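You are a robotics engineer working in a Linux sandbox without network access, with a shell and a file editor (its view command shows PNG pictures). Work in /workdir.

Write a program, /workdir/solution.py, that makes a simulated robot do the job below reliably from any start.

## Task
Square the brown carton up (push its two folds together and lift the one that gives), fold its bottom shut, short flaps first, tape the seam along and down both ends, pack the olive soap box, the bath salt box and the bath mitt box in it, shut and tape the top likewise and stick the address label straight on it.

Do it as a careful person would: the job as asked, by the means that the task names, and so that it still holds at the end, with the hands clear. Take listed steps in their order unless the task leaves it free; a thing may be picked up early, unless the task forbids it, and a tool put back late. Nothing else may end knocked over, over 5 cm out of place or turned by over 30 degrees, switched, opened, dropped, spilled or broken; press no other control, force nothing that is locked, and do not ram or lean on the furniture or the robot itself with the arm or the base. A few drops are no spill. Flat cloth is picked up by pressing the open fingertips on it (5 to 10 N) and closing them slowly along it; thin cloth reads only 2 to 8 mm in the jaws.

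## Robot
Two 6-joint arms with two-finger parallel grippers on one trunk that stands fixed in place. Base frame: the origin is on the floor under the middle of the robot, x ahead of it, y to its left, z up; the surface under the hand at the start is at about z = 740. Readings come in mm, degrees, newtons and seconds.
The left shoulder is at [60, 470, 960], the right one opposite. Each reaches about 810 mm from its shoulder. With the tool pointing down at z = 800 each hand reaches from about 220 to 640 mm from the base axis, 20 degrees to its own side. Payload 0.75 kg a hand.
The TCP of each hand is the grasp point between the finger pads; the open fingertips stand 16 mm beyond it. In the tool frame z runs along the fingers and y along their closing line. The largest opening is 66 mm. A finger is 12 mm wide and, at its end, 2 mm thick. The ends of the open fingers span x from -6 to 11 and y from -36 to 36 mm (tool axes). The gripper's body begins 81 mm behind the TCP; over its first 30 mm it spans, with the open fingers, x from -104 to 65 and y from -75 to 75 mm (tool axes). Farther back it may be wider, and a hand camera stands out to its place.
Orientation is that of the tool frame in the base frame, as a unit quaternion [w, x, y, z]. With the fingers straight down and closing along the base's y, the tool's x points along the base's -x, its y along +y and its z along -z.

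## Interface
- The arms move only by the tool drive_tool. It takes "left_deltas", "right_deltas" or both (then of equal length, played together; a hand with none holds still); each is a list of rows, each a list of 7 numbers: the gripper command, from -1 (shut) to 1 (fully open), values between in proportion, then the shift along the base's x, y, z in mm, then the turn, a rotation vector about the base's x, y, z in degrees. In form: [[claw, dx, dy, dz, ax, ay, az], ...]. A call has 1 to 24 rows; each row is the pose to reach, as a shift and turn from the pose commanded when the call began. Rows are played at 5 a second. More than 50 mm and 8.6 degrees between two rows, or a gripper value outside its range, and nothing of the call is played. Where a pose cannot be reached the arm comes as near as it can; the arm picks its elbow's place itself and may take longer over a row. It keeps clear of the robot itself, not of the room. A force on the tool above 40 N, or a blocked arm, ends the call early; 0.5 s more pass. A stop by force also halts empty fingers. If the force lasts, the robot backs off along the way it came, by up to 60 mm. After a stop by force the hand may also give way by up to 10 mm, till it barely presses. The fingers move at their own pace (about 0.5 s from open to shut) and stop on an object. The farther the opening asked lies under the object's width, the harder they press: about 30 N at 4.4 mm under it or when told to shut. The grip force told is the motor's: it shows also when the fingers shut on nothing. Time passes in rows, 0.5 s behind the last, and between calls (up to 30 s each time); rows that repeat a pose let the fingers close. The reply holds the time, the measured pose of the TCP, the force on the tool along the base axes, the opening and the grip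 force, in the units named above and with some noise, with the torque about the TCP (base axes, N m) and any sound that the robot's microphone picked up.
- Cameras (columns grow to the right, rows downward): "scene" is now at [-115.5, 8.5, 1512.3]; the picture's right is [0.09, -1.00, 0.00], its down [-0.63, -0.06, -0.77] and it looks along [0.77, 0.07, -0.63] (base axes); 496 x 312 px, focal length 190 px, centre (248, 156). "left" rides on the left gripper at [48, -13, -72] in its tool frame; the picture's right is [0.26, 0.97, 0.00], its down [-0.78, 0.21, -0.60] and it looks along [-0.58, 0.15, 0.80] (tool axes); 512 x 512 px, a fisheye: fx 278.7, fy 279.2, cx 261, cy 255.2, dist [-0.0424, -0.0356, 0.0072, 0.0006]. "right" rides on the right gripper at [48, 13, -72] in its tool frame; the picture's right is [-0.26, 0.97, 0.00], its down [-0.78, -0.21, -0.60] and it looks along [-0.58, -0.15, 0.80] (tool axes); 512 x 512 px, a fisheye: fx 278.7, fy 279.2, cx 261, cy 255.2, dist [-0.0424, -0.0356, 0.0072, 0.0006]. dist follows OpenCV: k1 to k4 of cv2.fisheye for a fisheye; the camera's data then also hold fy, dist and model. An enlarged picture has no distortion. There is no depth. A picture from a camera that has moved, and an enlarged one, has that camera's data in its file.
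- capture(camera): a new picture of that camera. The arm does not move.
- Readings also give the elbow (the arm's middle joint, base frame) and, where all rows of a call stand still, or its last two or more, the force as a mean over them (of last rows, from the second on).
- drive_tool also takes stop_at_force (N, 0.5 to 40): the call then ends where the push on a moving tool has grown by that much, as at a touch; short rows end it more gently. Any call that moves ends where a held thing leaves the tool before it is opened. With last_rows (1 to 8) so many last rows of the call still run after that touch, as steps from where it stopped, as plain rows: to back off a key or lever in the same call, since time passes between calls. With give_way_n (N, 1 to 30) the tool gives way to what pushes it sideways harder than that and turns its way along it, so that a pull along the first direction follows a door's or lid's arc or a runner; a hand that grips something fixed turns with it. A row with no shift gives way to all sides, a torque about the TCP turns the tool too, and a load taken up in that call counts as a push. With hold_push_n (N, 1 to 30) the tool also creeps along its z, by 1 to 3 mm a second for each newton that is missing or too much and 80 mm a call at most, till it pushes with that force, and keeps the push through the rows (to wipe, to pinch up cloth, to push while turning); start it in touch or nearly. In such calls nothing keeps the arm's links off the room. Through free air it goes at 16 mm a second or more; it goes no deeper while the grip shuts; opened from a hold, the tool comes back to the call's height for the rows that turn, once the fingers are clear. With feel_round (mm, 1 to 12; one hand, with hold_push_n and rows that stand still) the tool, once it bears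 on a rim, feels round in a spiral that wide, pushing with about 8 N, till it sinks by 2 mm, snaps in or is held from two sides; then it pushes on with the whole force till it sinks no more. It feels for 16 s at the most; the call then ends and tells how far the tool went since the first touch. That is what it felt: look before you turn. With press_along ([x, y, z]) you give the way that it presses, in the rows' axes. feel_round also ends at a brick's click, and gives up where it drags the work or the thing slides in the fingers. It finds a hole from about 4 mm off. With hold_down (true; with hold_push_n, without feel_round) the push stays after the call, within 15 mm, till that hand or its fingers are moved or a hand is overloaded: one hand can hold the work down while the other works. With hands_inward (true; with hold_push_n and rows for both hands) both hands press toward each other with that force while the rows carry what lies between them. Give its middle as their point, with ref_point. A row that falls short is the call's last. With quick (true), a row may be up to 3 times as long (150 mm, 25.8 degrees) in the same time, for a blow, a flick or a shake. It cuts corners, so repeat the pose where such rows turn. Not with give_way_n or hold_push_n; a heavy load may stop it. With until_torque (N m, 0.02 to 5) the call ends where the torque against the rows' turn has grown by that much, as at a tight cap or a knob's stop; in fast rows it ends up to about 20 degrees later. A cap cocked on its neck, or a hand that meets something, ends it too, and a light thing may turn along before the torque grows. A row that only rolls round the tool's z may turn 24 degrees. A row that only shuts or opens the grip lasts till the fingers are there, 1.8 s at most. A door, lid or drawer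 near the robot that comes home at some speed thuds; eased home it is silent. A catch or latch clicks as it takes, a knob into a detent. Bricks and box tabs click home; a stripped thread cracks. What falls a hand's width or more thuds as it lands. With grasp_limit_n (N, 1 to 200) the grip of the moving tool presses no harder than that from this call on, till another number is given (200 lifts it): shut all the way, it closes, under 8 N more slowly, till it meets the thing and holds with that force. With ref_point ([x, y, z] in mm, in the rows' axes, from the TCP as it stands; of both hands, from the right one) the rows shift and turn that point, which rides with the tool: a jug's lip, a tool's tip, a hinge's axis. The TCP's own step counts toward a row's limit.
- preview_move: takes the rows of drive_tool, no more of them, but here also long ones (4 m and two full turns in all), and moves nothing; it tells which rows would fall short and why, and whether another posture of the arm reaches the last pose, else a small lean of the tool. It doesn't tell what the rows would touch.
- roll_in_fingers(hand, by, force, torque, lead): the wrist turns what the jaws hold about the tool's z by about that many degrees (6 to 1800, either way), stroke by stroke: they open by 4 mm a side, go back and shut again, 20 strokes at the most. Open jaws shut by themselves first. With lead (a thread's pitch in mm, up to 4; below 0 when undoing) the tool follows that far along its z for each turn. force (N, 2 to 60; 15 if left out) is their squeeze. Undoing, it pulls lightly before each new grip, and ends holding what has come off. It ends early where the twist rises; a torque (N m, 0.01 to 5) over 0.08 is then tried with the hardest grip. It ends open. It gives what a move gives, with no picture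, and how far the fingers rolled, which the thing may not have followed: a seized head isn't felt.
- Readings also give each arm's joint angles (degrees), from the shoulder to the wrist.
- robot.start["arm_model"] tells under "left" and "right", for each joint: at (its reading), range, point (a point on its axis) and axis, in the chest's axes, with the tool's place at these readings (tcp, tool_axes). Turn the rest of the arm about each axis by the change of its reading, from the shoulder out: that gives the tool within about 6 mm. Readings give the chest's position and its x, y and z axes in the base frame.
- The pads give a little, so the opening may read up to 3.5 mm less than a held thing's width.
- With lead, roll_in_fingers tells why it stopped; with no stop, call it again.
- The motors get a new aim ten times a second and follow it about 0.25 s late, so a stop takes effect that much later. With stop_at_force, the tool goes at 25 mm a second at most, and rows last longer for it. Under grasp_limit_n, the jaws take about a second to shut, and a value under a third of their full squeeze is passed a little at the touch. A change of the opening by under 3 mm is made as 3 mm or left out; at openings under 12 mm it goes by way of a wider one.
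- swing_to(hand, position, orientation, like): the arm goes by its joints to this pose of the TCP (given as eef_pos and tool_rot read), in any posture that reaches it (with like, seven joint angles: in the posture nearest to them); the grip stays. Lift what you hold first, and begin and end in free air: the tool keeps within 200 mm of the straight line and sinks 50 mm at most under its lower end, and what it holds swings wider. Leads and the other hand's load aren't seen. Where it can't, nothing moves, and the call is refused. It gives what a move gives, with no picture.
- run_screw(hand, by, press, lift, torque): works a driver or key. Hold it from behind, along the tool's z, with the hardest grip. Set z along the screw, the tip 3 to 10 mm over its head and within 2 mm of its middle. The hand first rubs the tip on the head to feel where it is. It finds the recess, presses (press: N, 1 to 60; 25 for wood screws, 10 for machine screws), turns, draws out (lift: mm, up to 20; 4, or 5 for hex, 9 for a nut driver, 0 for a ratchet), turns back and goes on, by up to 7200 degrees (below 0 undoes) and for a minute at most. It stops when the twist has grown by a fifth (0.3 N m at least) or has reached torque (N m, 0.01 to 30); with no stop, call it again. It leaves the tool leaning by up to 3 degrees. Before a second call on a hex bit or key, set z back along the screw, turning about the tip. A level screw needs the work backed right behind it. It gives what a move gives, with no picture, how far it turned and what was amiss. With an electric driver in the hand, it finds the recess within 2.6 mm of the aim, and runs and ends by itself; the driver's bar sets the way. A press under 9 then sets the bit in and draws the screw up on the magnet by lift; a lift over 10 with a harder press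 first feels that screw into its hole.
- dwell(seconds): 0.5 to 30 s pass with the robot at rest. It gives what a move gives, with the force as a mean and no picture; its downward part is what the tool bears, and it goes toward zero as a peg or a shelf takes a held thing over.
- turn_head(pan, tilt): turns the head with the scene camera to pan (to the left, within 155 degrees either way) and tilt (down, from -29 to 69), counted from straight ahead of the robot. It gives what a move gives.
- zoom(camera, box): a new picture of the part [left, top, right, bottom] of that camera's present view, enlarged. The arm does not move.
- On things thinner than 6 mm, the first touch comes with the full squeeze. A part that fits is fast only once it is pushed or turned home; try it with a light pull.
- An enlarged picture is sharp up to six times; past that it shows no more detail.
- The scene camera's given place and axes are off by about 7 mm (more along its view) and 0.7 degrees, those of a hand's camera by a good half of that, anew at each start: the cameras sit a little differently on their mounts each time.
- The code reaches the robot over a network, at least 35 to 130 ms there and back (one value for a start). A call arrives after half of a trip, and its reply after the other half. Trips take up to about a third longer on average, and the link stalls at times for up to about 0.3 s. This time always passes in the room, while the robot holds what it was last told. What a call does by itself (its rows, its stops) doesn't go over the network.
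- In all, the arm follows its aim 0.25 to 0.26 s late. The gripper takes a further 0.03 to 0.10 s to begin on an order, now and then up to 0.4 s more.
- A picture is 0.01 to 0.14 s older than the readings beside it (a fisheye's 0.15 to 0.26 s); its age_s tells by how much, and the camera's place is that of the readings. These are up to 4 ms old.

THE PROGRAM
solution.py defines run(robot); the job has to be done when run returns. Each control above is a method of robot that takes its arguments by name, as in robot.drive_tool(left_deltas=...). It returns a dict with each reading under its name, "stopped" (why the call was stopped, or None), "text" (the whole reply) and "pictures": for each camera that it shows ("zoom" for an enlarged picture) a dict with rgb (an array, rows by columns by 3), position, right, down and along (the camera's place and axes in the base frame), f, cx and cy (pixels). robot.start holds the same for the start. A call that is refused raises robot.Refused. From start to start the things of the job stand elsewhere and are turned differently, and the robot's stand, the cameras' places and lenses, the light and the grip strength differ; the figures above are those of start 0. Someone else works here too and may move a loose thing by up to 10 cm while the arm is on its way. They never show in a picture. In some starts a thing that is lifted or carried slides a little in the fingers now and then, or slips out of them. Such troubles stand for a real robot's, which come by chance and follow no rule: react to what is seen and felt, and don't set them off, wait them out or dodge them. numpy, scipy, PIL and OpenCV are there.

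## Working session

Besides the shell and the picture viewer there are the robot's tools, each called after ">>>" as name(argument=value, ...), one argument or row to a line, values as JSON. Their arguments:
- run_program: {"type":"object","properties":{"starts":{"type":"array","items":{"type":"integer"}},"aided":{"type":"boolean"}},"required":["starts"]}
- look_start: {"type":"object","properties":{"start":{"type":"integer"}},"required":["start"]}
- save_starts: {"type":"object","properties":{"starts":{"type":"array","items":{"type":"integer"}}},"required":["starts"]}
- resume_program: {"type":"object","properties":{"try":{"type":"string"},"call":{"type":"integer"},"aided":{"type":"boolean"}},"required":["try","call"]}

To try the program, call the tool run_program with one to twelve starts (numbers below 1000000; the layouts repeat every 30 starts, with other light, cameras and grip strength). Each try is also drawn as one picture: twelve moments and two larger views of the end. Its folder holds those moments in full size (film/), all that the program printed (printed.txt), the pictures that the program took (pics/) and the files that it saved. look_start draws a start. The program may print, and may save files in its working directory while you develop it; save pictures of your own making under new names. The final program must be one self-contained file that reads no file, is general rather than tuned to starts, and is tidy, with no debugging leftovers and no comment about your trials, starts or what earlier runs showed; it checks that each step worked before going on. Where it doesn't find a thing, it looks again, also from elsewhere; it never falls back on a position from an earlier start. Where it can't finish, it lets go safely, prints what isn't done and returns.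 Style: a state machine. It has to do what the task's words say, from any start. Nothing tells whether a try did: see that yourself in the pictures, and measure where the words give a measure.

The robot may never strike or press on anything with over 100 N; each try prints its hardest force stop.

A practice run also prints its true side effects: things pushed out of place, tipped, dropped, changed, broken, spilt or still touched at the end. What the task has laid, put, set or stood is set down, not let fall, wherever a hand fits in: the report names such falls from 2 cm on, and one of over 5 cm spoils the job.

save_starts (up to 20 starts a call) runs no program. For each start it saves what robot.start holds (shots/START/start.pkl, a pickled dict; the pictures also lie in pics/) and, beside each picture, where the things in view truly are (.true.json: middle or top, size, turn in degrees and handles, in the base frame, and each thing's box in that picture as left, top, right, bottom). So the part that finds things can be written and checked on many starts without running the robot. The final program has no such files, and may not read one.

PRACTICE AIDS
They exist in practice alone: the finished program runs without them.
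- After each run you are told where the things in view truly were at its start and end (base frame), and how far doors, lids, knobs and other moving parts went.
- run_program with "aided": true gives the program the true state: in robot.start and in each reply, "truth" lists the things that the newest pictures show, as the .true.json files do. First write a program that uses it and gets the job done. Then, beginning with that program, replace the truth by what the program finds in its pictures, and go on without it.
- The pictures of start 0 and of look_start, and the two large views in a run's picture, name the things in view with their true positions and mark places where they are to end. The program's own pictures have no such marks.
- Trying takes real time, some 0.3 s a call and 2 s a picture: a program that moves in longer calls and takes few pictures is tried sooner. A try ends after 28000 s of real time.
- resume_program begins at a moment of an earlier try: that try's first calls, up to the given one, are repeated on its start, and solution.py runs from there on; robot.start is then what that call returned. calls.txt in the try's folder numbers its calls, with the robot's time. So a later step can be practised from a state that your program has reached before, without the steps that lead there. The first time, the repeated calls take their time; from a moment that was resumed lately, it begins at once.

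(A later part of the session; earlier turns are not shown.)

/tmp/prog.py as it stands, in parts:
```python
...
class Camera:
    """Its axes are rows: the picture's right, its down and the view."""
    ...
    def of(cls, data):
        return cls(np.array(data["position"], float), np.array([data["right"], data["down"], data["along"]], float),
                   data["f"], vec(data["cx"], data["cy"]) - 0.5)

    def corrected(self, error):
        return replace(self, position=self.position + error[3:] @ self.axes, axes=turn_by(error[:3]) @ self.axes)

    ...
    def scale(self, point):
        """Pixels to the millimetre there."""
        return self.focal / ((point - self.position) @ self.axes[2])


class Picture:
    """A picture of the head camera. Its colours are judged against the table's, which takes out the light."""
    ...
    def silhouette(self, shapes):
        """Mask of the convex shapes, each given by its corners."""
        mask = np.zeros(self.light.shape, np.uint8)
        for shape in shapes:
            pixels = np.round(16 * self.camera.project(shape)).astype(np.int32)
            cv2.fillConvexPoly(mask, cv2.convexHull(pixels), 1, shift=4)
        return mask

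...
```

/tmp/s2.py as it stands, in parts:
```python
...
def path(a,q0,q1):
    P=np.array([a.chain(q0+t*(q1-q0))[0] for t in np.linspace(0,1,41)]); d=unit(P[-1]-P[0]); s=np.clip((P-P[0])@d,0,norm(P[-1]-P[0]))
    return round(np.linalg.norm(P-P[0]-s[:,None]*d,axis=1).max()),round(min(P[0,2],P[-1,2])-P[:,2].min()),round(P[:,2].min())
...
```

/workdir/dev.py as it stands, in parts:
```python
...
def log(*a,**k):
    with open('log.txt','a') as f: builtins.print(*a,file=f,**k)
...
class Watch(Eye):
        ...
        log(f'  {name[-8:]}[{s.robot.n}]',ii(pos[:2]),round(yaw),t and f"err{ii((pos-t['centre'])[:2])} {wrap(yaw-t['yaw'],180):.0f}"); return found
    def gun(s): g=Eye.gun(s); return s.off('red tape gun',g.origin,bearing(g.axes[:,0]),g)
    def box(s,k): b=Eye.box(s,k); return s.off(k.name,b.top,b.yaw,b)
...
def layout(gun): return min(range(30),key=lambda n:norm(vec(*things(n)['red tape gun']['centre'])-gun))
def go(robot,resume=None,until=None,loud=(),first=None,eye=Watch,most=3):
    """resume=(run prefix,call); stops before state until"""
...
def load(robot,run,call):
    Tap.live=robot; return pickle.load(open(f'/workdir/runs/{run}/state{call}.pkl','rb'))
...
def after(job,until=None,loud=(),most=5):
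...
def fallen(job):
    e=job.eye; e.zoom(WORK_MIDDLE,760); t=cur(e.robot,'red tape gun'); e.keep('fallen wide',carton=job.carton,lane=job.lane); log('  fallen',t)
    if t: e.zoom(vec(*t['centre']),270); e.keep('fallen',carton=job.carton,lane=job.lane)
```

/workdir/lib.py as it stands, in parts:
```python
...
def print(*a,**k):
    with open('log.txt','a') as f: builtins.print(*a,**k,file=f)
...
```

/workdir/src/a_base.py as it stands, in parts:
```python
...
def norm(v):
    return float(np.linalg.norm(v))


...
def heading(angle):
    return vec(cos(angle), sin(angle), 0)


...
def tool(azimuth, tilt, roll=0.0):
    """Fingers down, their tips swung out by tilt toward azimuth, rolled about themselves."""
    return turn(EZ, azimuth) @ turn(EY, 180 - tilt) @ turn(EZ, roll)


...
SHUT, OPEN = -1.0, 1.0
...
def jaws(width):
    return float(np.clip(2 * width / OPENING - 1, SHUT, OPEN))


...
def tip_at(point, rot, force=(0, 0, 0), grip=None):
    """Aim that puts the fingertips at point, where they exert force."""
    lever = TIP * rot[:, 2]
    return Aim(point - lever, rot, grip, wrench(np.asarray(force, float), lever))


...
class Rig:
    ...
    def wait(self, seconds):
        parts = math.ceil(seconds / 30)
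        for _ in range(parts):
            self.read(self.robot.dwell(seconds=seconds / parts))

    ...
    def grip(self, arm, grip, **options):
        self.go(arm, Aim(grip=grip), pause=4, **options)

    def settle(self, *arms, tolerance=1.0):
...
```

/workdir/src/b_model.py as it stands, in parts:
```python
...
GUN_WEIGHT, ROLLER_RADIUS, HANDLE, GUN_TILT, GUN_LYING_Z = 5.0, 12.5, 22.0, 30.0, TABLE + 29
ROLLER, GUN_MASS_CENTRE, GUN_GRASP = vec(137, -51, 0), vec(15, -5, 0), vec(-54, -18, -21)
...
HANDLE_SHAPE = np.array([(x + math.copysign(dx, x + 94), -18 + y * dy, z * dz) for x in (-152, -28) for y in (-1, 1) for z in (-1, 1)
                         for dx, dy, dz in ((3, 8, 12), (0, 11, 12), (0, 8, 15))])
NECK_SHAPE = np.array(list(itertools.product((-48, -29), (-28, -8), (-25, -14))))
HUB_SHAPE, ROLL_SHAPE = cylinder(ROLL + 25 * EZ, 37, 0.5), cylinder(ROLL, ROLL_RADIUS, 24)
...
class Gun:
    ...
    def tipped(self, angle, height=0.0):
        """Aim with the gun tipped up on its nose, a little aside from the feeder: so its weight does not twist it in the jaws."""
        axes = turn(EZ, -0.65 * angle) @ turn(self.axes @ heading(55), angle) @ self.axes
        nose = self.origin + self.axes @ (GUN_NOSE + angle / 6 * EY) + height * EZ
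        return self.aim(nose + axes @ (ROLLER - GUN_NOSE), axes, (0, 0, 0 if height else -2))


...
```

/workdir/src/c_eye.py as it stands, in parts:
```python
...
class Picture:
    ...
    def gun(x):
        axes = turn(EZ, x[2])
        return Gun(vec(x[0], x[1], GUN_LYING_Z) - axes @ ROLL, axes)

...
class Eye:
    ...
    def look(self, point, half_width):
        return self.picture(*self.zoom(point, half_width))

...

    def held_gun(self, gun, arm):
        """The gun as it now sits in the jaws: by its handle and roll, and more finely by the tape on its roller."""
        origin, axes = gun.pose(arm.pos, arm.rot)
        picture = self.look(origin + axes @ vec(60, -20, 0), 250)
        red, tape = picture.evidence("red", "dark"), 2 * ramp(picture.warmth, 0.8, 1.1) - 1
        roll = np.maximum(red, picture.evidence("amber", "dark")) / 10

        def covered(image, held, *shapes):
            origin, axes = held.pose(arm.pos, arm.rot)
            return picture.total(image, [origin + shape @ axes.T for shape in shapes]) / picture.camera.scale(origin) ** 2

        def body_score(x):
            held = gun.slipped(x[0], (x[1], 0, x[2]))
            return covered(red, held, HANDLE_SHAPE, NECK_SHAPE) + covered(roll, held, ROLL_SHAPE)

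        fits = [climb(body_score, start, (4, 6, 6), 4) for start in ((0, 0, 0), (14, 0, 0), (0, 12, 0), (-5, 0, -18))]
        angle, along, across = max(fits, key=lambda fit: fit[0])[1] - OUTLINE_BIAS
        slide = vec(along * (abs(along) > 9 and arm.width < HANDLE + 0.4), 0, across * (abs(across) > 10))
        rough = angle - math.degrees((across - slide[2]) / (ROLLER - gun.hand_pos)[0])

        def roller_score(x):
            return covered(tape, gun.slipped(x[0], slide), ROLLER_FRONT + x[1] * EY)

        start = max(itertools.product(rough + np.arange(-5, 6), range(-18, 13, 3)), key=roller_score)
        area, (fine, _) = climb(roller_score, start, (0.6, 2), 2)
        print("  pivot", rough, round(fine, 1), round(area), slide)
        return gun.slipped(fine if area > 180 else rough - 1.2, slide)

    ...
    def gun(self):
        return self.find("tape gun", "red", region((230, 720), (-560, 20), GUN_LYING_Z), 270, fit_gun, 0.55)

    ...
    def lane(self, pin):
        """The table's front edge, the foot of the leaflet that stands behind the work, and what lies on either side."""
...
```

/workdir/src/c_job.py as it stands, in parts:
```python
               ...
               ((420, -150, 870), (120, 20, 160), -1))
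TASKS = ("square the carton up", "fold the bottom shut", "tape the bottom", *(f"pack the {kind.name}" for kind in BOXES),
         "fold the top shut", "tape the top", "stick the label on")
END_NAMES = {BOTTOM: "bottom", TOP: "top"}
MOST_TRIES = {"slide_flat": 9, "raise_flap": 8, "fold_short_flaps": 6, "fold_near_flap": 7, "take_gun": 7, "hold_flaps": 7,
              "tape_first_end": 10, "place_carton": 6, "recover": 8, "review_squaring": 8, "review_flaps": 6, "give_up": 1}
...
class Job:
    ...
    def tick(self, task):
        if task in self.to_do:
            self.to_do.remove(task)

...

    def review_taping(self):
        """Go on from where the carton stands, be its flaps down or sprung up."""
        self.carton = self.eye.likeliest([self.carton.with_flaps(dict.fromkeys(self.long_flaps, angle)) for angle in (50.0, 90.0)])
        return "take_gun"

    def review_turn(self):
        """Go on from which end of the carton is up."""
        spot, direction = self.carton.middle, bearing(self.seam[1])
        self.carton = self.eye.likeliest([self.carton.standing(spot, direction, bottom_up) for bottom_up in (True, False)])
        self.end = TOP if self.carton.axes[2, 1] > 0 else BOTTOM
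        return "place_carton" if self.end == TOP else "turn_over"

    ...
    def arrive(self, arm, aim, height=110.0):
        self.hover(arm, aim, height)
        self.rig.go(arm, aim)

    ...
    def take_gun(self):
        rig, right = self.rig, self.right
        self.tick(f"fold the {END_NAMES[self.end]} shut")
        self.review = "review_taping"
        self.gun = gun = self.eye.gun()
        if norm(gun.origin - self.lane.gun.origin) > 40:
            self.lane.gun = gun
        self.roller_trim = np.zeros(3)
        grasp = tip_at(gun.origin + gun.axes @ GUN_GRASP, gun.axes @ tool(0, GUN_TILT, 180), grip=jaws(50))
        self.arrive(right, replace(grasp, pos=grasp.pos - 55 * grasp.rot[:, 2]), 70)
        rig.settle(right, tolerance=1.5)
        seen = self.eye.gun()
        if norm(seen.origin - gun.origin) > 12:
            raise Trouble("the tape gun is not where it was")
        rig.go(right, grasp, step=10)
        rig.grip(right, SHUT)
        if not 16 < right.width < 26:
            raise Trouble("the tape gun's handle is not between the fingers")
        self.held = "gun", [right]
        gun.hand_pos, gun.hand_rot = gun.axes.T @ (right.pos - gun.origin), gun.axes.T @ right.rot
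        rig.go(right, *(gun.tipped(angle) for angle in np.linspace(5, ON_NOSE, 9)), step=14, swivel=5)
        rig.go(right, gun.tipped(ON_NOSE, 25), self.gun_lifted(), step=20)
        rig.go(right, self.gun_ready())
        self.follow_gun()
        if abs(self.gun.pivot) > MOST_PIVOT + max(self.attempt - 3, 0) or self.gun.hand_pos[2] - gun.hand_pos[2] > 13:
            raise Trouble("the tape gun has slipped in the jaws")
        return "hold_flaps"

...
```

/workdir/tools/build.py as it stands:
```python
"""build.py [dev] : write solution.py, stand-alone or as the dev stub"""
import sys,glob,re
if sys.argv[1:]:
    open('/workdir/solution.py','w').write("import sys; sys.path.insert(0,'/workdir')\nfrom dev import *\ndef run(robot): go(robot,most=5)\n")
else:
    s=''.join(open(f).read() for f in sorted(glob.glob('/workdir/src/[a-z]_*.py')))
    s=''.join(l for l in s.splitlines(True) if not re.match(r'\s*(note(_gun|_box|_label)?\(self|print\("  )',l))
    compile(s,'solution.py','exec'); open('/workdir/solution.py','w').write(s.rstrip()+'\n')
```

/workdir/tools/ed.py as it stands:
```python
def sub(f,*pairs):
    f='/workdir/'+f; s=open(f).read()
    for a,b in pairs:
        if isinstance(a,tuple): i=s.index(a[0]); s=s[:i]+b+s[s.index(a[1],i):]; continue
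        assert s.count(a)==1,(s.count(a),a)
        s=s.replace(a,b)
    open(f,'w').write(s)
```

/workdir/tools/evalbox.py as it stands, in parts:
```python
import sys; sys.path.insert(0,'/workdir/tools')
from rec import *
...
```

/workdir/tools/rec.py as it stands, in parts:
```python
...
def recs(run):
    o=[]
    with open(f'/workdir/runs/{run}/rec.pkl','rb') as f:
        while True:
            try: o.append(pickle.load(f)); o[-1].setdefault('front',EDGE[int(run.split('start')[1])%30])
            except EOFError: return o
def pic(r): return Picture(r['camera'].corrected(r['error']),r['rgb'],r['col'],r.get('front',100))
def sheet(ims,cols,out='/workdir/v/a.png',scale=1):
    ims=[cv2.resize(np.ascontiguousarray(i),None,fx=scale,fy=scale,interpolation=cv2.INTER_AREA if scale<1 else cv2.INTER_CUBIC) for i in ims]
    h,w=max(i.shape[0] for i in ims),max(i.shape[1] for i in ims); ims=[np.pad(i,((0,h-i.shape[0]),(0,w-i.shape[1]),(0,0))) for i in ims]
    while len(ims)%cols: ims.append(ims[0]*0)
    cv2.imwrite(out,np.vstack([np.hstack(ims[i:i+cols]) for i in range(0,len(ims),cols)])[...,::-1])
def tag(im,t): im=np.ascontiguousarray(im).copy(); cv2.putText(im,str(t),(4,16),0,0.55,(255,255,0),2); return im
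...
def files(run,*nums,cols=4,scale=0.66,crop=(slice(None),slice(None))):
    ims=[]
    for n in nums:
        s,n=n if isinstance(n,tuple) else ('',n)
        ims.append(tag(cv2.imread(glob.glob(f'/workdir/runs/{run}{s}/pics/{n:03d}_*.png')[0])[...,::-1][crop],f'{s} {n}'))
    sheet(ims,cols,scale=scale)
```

```bash
cd /workdir && python3 tools/build.py >/dev/null; md5sum solution.py
for d in runs/099_*; do echo "--- $d $(grep -E 'mode|fallen' $d/log.txt | cut -c1-200 | tr '\n' ' ')"; grep -E '^!!|force on the tool' $d/log.txt | cut -c1-200; done
python3 - <<'E'
import sys,glob,os; sys.path.insert(0,'tools')
from rec import *
ims=[]
for s in (965516,136452,56016,565669,52411,708420,51653,654048,523772,409486):
    R=recs(f'099_start{s}'); r=[r for r in R if r['kind']=='fallen wide'][-1]
    ims.append(tag(r['rgb'][20:260,110:440],s))
sheet(ims,4,scale=1.05)
E
```

```text
64128a8e2d8d593b25807a023f10b8b2  solution.py
--- runs/099_start136452   mode mid   fallen None 
--- runs/099_start409486   mode ready   fallen None 
--- runs/099_start51653   mode wall   fallen None 
--- runs/099_start523772   mode near   fallen None 
--- runs/099_start52411   mode ready   fallen None 
!! review taping: the carton is not to be seen
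!! review taping: the carton is not to be seen
!! review taping: the carton is not to be seen
!! review taping: the carton is not to be seen
!! Not done: tape the bottom, pack the olive soap box, pack the bath salt box, pack the bath mitt box, fold the top shut, tape the top, stick the label on
--- runs/099_start56016   mode mid   fallen None 
--- runs/099_start565669   mode ready   fallen None 
--- runs/099_start654048   mode over   fallen None 
--- runs/099_start708420   mode wall   fallen None 
[169] drive R p(465,-163,819) e[ 24.9 -39.5  27.9] F(6,2,2) w0.0 stopped in row 3 (right hand): the force on the tool passed its limit at 40 N (the readings are from after the stop); the commanded pos
--- runs/099_start965516   mode home   fallen None 
```

View /workdir/v/a.png

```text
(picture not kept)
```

```bash
cd /workdir
ls runs/098_start155199/pics | grep png | awk -F_ '$1>=615' | head -24 | tr '\n' ' '; sed -n 579,596p runs/098_start155199/calls.txt | tr '\n' ';'; python3 - <<'E'
import sys,glob,os,json; sys.path.insert(0,'tools')
from rec import *
fs=sorted(glob.glob('runs/098_start155199/pics/*.png'))
print(len(fs),[os.path.basename(f) for f in fs[-50:-36]])
ns=[int(os.path.basename(f)[:3]) for f in fs][-13:-1]
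files('098_start155199',*ns,cols=4,scale=0.68)
E
```

```text
618_zoom.png 619_zoom.png 631_zoom.png 632_zoom.png 633_zoom.png 634_zoom.png 635_zoom.png 636_zoom.png 639_zoom.png 640_zoom.png 642_scene.png 643_zoom.png 644_zoom.png 646_scene.png 647_zoom.png 648_zoom.png 653_scene.png 654_zoom.png 655_zoom.png 656_zoom.png 657_zoom.png 662_zoom.png 663_zoom.png 665_scene.png 579 953.5 s zoom;580 953.8 s zoom;581 953.9 s zoom;582 956.7 s swing_to;583 957.9 s drive_tool;584 958.0 s zoom;585 958.1 s zoom;586 959.6 s turn_head;587 959.7 s capture;588 959.8 s zoom;589 959.9 s zoom;590 961.5 s turn_head;591 961.6 s capture;592 961.7 s zoom;593 961.9 s zoom;594 962.8 s drive_tool;595 967.0 s drive_tool;596 969.7 s swing_to;210 ['635_zoom.png', '636_zoom.png', '639_zoom.png', '640_zoom.png', '642_scene.png', '643_zoom.png', '644_zoom.png', '646_scene.png', '647_zoom.png', '648_zoom.png', '653_scene.png', '654_zoom.png', '655_zoom.png', '656_zoom.png']
```

View /workdir/v/a.png

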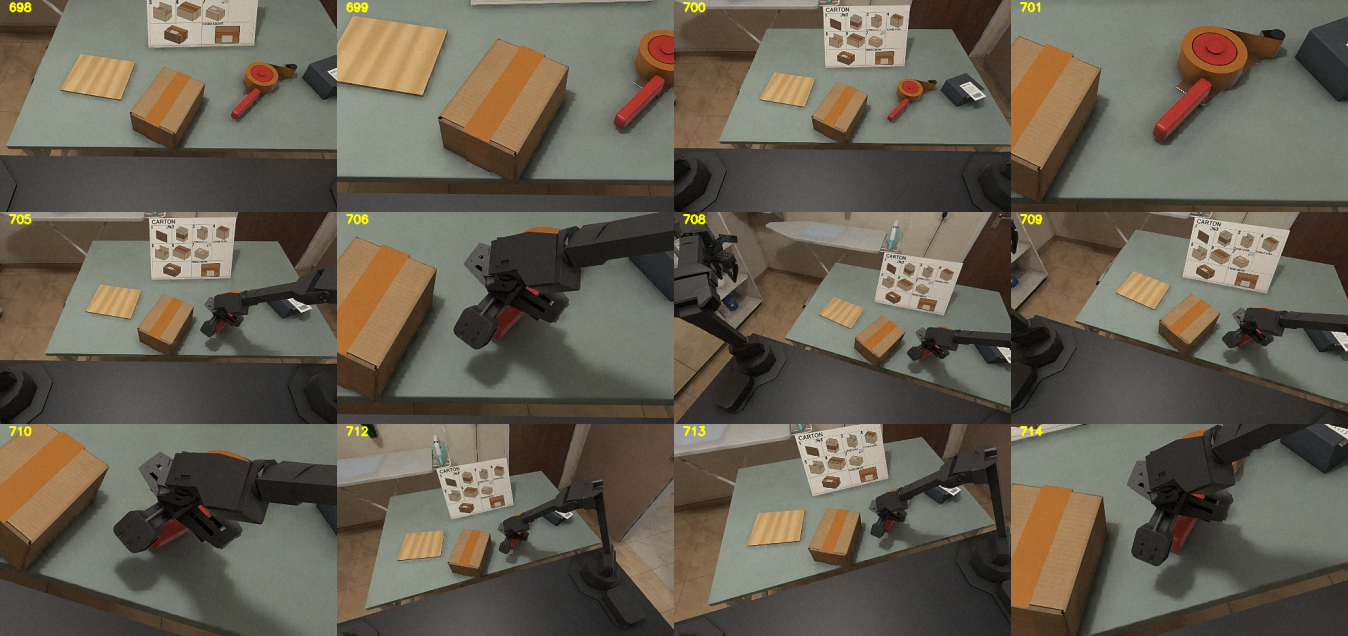

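```bash
cd /workdir && cat > /tmp/moved.py <<'E'
import sys,glob,os,json; sys.path.insert(0,'/workdir/tools')
from rec import *
def stray(p,g,mm=6):
    s=p.camera.scale(g.origin)
    own=p.silhouette([g.origin+shape@g.axes.T for shape in (HANDLE_SHAPE,NECK_SHAPE,HUB_SHAPE)])
    far=cv2.distanceTransform(1-own,cv2.DIST_L2,3)>mm*s
    return float((p.colours['red']*far).sum()/s**2)
rows=[]
for d in sorted(glob.glob('/workdir/runs/09[35689]_start*')):
    R=[r for r in recs(os.path.basename(d)) if r['kind']=='red tape gun']
    for a,b in zip(R,R[1:]):
        if b['call']-a['call']<9:
            p=pic(b); g=a['found']
            sh=[min(stray(p,replace(g,origin=g.origin+k*heading(h))) for h in range(0,360,45)) for k in (15,25,40)]
            rows.append((stray(p,g),*sh))
    _=R=None
rows=np.array(rows); print(len(rows)); print('unmoved pct 50/90/100',np.percentile(rows[:,0],[50,90,100]))
for i,k in enumerate((15,25,40)): print(k,'mm, worst direction: pct 0/10/50',np.percentile(rows[:,i+1],[0,10,50]))
R=recs('098_start155199'); r=[r for r in R if r['kind']=='red tape gun'][-1]
j=json.load(open('/workdir/runs/098_start155199/pics/706_zoom.json')); rgb=cv2.imread('/workdir/runs/098_start155199/pics/706_zoom.png')[...,::-1]
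try:
    p=Picture(Camera.of(j).corrected(r['error']),rgb,r['col'],r['front']); print('hidden',stray(p,r['found']),[round(stray(p,replace(r['found'],origin=r['found'].origin+25*heading(h)))) for h in range(0,360,45)])
except Exception as e: print(repr(e),j)
E
python3 /tmp/moved.py; sed -n 189,233p src/c_job.py; cat tools/dryall.sh; sed -n 1,60p tools/dry.py
```

```text
93
unmoved pct 50/90/100 [ 24.5  83.9 149.8]
15 mm, worst direction: pct 0/10/50 [ 50.6 125.6 220. ]
25 mm, worst direction: pct 0/10/50 [464.9 616.6 729.9]
40 mm, worst direction: pct 0/10/50 [1158.4 1377.2 1477.2]
hidden 11.30565935523111 [490, 904, 493, 14, 521, 1113, 782, 176]
    def park(self, *arms):
        for arm in arms:
            if not is_parked(arm):
                self.rig.swing(arm, Aim(PARKED[arm.side], tool(0, 0), load=NO_LOAD))

    def hover(self, arm, aim, height=110.0):
        """Swing in above aim, as high as the arm reaches."""
        options = [replace(aim, pos=aim.pos + EZ * height * share) for share in (1, 0.8, 0.6, 0.4, 0.2)]
        self.rig.swing(arm, max(options, key=lambda above: min(arm.least_bend([above, aim]), EASY_BEND)))

    def arrive(self, arm, aim, height=110.0):
        self.hover(arm, aim, height)
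        self.rig.go(arm, aim)

    def withdraw(self, arm, back, up):
        """Draw the hand back along its fingers and up, less far up where the arm would be stretched."""
        rig = self.rig
        away = arm.aim.pos - back * arm.aim.rot[:, 2]
        homeward = unit((arm.shoulder - away) * (1, 1, 0))
        rig.go(arm, *choose(arm, ([Aim(arm.aim.pos - 25 * arm.aim.rot[:, 2] + 8 * EZ + inward / 4 * homeward, load=NO_LOAD),
                                   Aim(away + up * EZ + inward * homeward)]
                                  for inward in (0, 15, 30, 45, 60)), flex_sign=1 if arm.planned[4] > 0 else -1), step=14)

    def touch_down(self, arm, point, rot, table=False):
        """Lower the shut fingertips onto a level face at point; returns the height that they read there."""
        self.rig.go(arm, tip_at(point + 9 * EZ, rot), tip_at(point + 5 * EZ, rot))
        if not self.rig.lower([arm], 21):
            raise Trouble("the fingers found no surface")
        if table and abs(arm.tip[2] - TABLE) < 7:
            self.eye.note_touch(arm, TABLE + 0.5)
        return arm.tip[2]

    def stand_back(self, expected, *flaps):
        """Take the hands out of the view, and see how the carton has come to stand."""
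        self.carton = expected
        self.park(*self.rig.arms)
        self.carton = self.eye.carton(expected, *flaps)

    def confirm_carton(self):
        """Look once more with the hands poised: someone may have moved the carton meanwhile."""
        seen, _ = self.eye.nearest(self.carton)
        if not seen.is_near(self.carton, 12, 6):
            self.carton = seen
            raise Trouble("the carton is not where it was")

#!/bin/bash
cd /workdir; OMP_NUM_THREADS=1 python3 tools/dry2.py $(seq 0 14) > /tmp/d1 & OMP_NUM_THREADS=1 python3 tools/dry2.py $(seq 15 29) > /tmp/d2; wait; cat /tmp/d1 /tmp/d2 | sed 's/== None @[0-9]*//' | cut -c1-400
"""kinematic dry run of solution.py: dry.py [start]"""
import sys,os,pickle,runpy,glob,json; sys.path.insert(0,'/workdir')
import lib2,lib,numpy as np,builtins
os.makedirs('/tmp/dry',exist_ok=True); os.chdir('/tmp/dry'); open('log.txt','w').close()
st=pickle.load(open(f'/workdir/shots/{sys.argv[1] if len(sys.argv)>1 else 3}/start.pkl','rb'))
d=json.load(open(glob.glob(f'/workdir/shots/{sys.argv[1] if len(sys.argv)>1 else 3}/pics/*scene.true.json')[0])); st['truth']=d if isinstance(d,list) else d['things']
class M:
    start=st
    class Refused(Exception): pass
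    def __getattr__(s,n):
        def f(**k):
            if n=='drive_tool':
                for key in ('left_deltas','right_deltas'):
                    p=np.zeros(7)
                    for r in k.get(key,[]):
                        if np.linalg.norm(np.array(r[1:4])-p[1:4])>50 or np.linalg.norm(lib.rv(lib.rvm(r[4:])@lib.rvm(p[4:]).T))>(24 if k.get('quick') else 8.6): builtins.print('ROW TOO LONG',key,np.round(np.array(r)-p,1))
                        p=np.array(r)
            r=dict(st,text='',stopped=None,truth=[]); r['pictures']=dict(st['pictures'],zoom=st['pictures']['scene']); return r
        return f
lib2.Bot2.pos=lambda s,h:s.want[h][0] if h in s.want else np.array(s.last[h+'_eef_pos'])
lib2.Bot2.ori=lambda s,h:s.want[h][1] if h in s.want else lib.q2m(s.last[h+'_tool_rot'])
lib2.Bot2.save=lambda s:None
try: runpy.run_path('/workdir/solution.py')['run'](M())
finally:
    L=open('log.txt').read().split('\n')
    for i,l in enumerate(L):
        if '!' in l or 'DRY' in l: builtins.print(l,'<-',L[min(i+1,len(L)-1)][:70])
    builtins.print('dry done',len(L))
```

```bash
cd /workdir && python3 - <<'E'
import sys; sys.path.insert(0,'tools')
from ed import sub
sub('src/c_eye.py',('''    def held_gun(self, gun, arm):
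''','''    def has_moved(self, gun):
        """Whether the red of the gun shows beside where it was found. The hand above it may hide the rest."""
        picture = self.look(gun.origin, 270)
        scale = picture.camera.scale(gun.origin)
        own = picture.silhouette([gun.origin + shape @ gun.axes.T for shape in (HANDLE_SHAPE, NECK_SHAPE, HUB_SHAPE)])
        beside = cv2.distanceTransform(1 - own, cv2.DIST_L2, 3) > 6 * scale
        print("  stray", round(picture.colours["red"][beside].sum() / scale ** 2))
        return picture.colours["red"][beside].sum() > 240 * scale ** 2

    def held_gun(self, gun, arm):
'''))
sub('src/c_job.py',('''        if norm(gun.origin - self.lane.gun.origin) > 40:
            self.lane.gun = gun
''',''),('''        seen = self.eye.gun()
        if norm(seen.origin - gun.origin) > 12:
''','''        if self.eye.has_moved(gun):
'''))
E
sed -n 1,200p tools/dry2.py | head -70; grep -n "lane.gun\|self.gun\b" src/b_model.py | head
```

```text
"""kinematic dry run of the src/ program over starts: dry2.py start.. (U=state to stop at, V=1 to print the log)"""
import sys,os,pickle,glob,json; sys.path.insert(0,'/workdir')
import tempfile; os.chdir(tempfile.mkdtemp())
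from dev import *
import dev
class Fake:
    class Refused(Exception): pass
    def __init__(s,st): s.start=st; s.rig=None
    def __getattr__(s,n):
        def f(**k):
            for key in ('left_deltas','right_deltas'):
                p=np.zeros(7)
                for r in k.get(key,[]):
                    if norm(np.array(r[1:4])-p[1:4])>50 or norm(turn_between(turn_by(p[4:]),turn_by(r[4:])))>8.6: log('!! ROW TOO LONG',key,np.round(np.array(r)-p,1))
                    p=np.array(r)
            r=dict(s.start,text='rip',stopped=None,truth=[]); r['pictures']=dict(s.start['pictures'],zoom=s.start['pictures']['scene']); return r
        return f
orig=Arm.read; cur=[]
def read(a,reply):
    if a.aim is None: return orig(a,reply)
    a.pos,a.rot,a.joints=a.aim.pos,a.aim.rot,a.planned; a.width=(a.aim.grip+1)*33 if a.aim.grip>-1 else (20 if a.side=='right' and a.pos[1]<-150 and a.pos[2]<800 else 3.0)
    if cur and 'box' in cur[0].state and a.aim.grip==-1: a.width=(cur[0].boxes_left or BOXES)[0].size[1]-1
    a.reading=(*a.as_sent(a.planned),a.planned-a.offset)
    a.worst=min(getattr(a,'worst',99),np.minimum(a.planned-JOINT_LOW,JOINT_HIGH-a.planned).min())
Arm.read=read
def td(j,arm,point,rot,table=0): j.rig.go(arm,tip_at(point,rot)); return point[2]
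Job.touch_down=td
class DryEye(Eye):
    def carton(s,prior,*f): return replace(prior,shear=90) if prior.shear>80 else prior
    def face(s,p): pass
    def nearest(s,prior,*f): return prior,999
    def glimpse(s,prior,*f): return prior
    def is_taped(s,*a): return True
    def still_shows(s,*a): return False
    def stuck_label(s,p): return p
    def held_gun(s,g,a): return g.slipped(float(os.environ.get('PIV',0))-g.pivot)
    def is_raised(s,c,f): return c.flaps[f]<-20
    def sight_hand(s,a): pass
    def calibrate(s):
        if not s.error.any():
            s.error+=1; r=np.random.default_rng(st_no+1000*int(os.environ.get('SEED',0)))
            for a in s.rig.arms: a.offset=r.normal(size=6)*OFFSET_SPREAD*float(os.environ.get('OFF',0))
        return [20,20]
    def flat_carton(s):
        T=s.robot.truth; yaw=T['brown carton inside']['yaw']; c=vec(*T['brown carton back wall']['centre'])-140*heading(yaw); return Carton(vec(*c[:2],TABLE+CARD),turn(EZ,yaw))
    def gun(s): t=s.robot.truth['red tape gun']; return Gun(vec(*t['centre']),turn(EZ,t['yaw']))
    def box(s,kind): t=s.robot.truth[kind.name]; return Box(kind,vec(*t['centre'][:2],t['foot_top_z'][1]),t['yaw'])
    def label(s,**k): t=s.robot.truth['address label']; return Label(vec(*t['centre']),heading(t['yaw']+90))
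    def lane(s,p): return Lane(EDGE[st_no],{5:545,11:595}.get(st_no,EDGE[st_no]+425),p,s.gun(),[s.box(k) for k in BOXES])
Tap.last=None
M.note=M.note_box=M.note_label=M.note_gun=lambda *a:None
def grid(x,y,z): return np.array([(a,b,c) for a in x for b in y for c in z],float)
L=np.linspace
from functools import lru_cache
from scipy.spatial.distance import cdist
def hand_points(arm,aim): return aim.pos+hand_local((aim.grip+1)*16.5 if aim.grip>-1 else 0,arm.sign)@aim.rot.T
@lru_cache(None)
def hand_local(h,sg):
    P=[grid((-6-t*20,6+t*24),(-h-2-t*32,-h,h,h+2+t*32),(-97*t,)) for t in L(0,1,7)]
    P+=[grid(L(-28,28,5),L(-66,66,13),(-97,-116,-135)),grid(L(-104,-55,3),(-22,0,22),(-97,-145)),grid((38,65),(0,26*sg),(-80,-105)),grid((-35,0,35),(-35,0,35),(-160,-190,-216))]
    return np.vstack(P)+(0,0,TIP)
GUNP=np.vstack([[ROLL+52.5*heading(a)+z*EZ for a in range(0,360,20) for z in(-26,26)],grid(L(-153,-35,5),(-29,-7),(-15,15)),grid((125,150),(-63,-25),(-29,26))])
def boxdist(P,c,size,yaw):
    q=np.abs((P-c)@turn(EZ,yaw))-np.asarray(size)/2; return np.min(np.linalg.norm(np.maximum(q,0),axis=1)+np.minimum(q.max(1),0))
def obstacles(j):
    T=j.rig.robot.truth; o={}
    for k in BOXES:
        if k in j.boxes_left: t=T[k.name]; o[k.name[-8:-4]]=lambda P,t=t:boxdist(P,vec(*t['centre']),t['size'],t['yaw'])
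    g=T['red tape gun']; G=turn(EZ,g['yaw']); gc=vec(*g['centre'])
    def gun(P):
207:        return (self.gun.origin + self.gun.axes @ ROLL)[1] + ROLL_RADIUS
229:        local = (points - self.gun.origin) @ self.gun.axes
236:        gun = self.gun
263:        y = max(min(wish - (x - 360) / 2, leftmost), self.gun.origin[1] + 192)
```

```bash
cd /workdir && sed -i 's/^    def is_taped(s,\*a): return True/&\n    def has_moved(s,g): return False/' tools/dry2.py && OFF=1 tools/dryall.sh | cut -c1-110 | awk '{$1=$1};1' | head -40 | tr '\n' ';' | cut -c1-1500; echo
cat > solution.py <<'E'
import sys; sys.path.insert(0,'/workdir')
from dev import *
ANGLE={9:45,12:30,6:60,1:45,23:70,0:55}
def run(robot):
    job=go(robot,until='take_gun'); rig,a=job.rig,job.right
    job.tick('fold the bottom shut'); job.review='review_taping'
    angle=ANGLE.get(layout(job.lane.gun.origin),45); log('  mode',angle)
    job.gun=gun=job.eye.gun()
    grasp=tip_at(gun.origin+gun.axes@GUN_GRASP,gun.axes@tool(0,GUN_TILT,180),grip=jaws(50))
    job.arrive(a,replace(grasp,pos=grasp.pos-55*grasp.rot[:,2]),70); rig.settle(a,tolerance=1.5); rig.go(a,grasp,step=10); rig.grip(a,SHUT)
    job.held='gun',[a]; gun.hand_pos,gun.hand_rot=gun.axes.T@(a.pos-gun.origin),gun.axes.T@a.rot
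    rig.go(a,*(gun.tipped(x) for x in np.linspace(5,angle,6)),step=14,swivel=5)
    with suppress(Trouble): rig.grip(a,OPEN); rig.wait(1)
    job.held=None; job.state='recover'
    after(job,until='take_gun'); fallen(job); after(job,until='turn_over',loud=('take_gun',))
    if job.state=='turn_over': job.eye.gun()
E
python3 -c "
import random
print([30*random.randrange(33000)+l for l in (9,12,6,1,23,0)])"
```

```text
0;1 hand_over r>long7;;2;3;4;5 slide_flat C>leaf-26; slide_flat C>leaf-26; raise_flap C>leaf-26; raise_flap C>leaf-26; open_carton C>;6 take_gun gap1; take_gun gap1;;7 take_gun r>carton4; return_gun r>carton2;;8 take_gun G>feed1; return_gun G>feed1; take_gun G>feed1; return_gun G>feed1;;9;10 raise_flap r>table6;;11 open_carton r>gun5;;12 turn_over l>mitt4;;13;14;15;16;17 hand_over r>long7;;18 return_gun r>carton7; turn_over r>gun3;;19;20;21 hand_over r>long5; turn_over r>gun3;;22 raise_flap r>table6;;23;24 fold_short_flaps r>long5; fold_near_flap Srh>C(19@13)0; fold_short_flaps r>long3;;25;26 hand_over r>long5;;27 fold_short_flaps r>long5; fold_near_flap Srh>C(19@13)0; fold_short_flaps r>long3;;28;29;

[513909, 764502, 390276, 573481, 767153, 786900]
```

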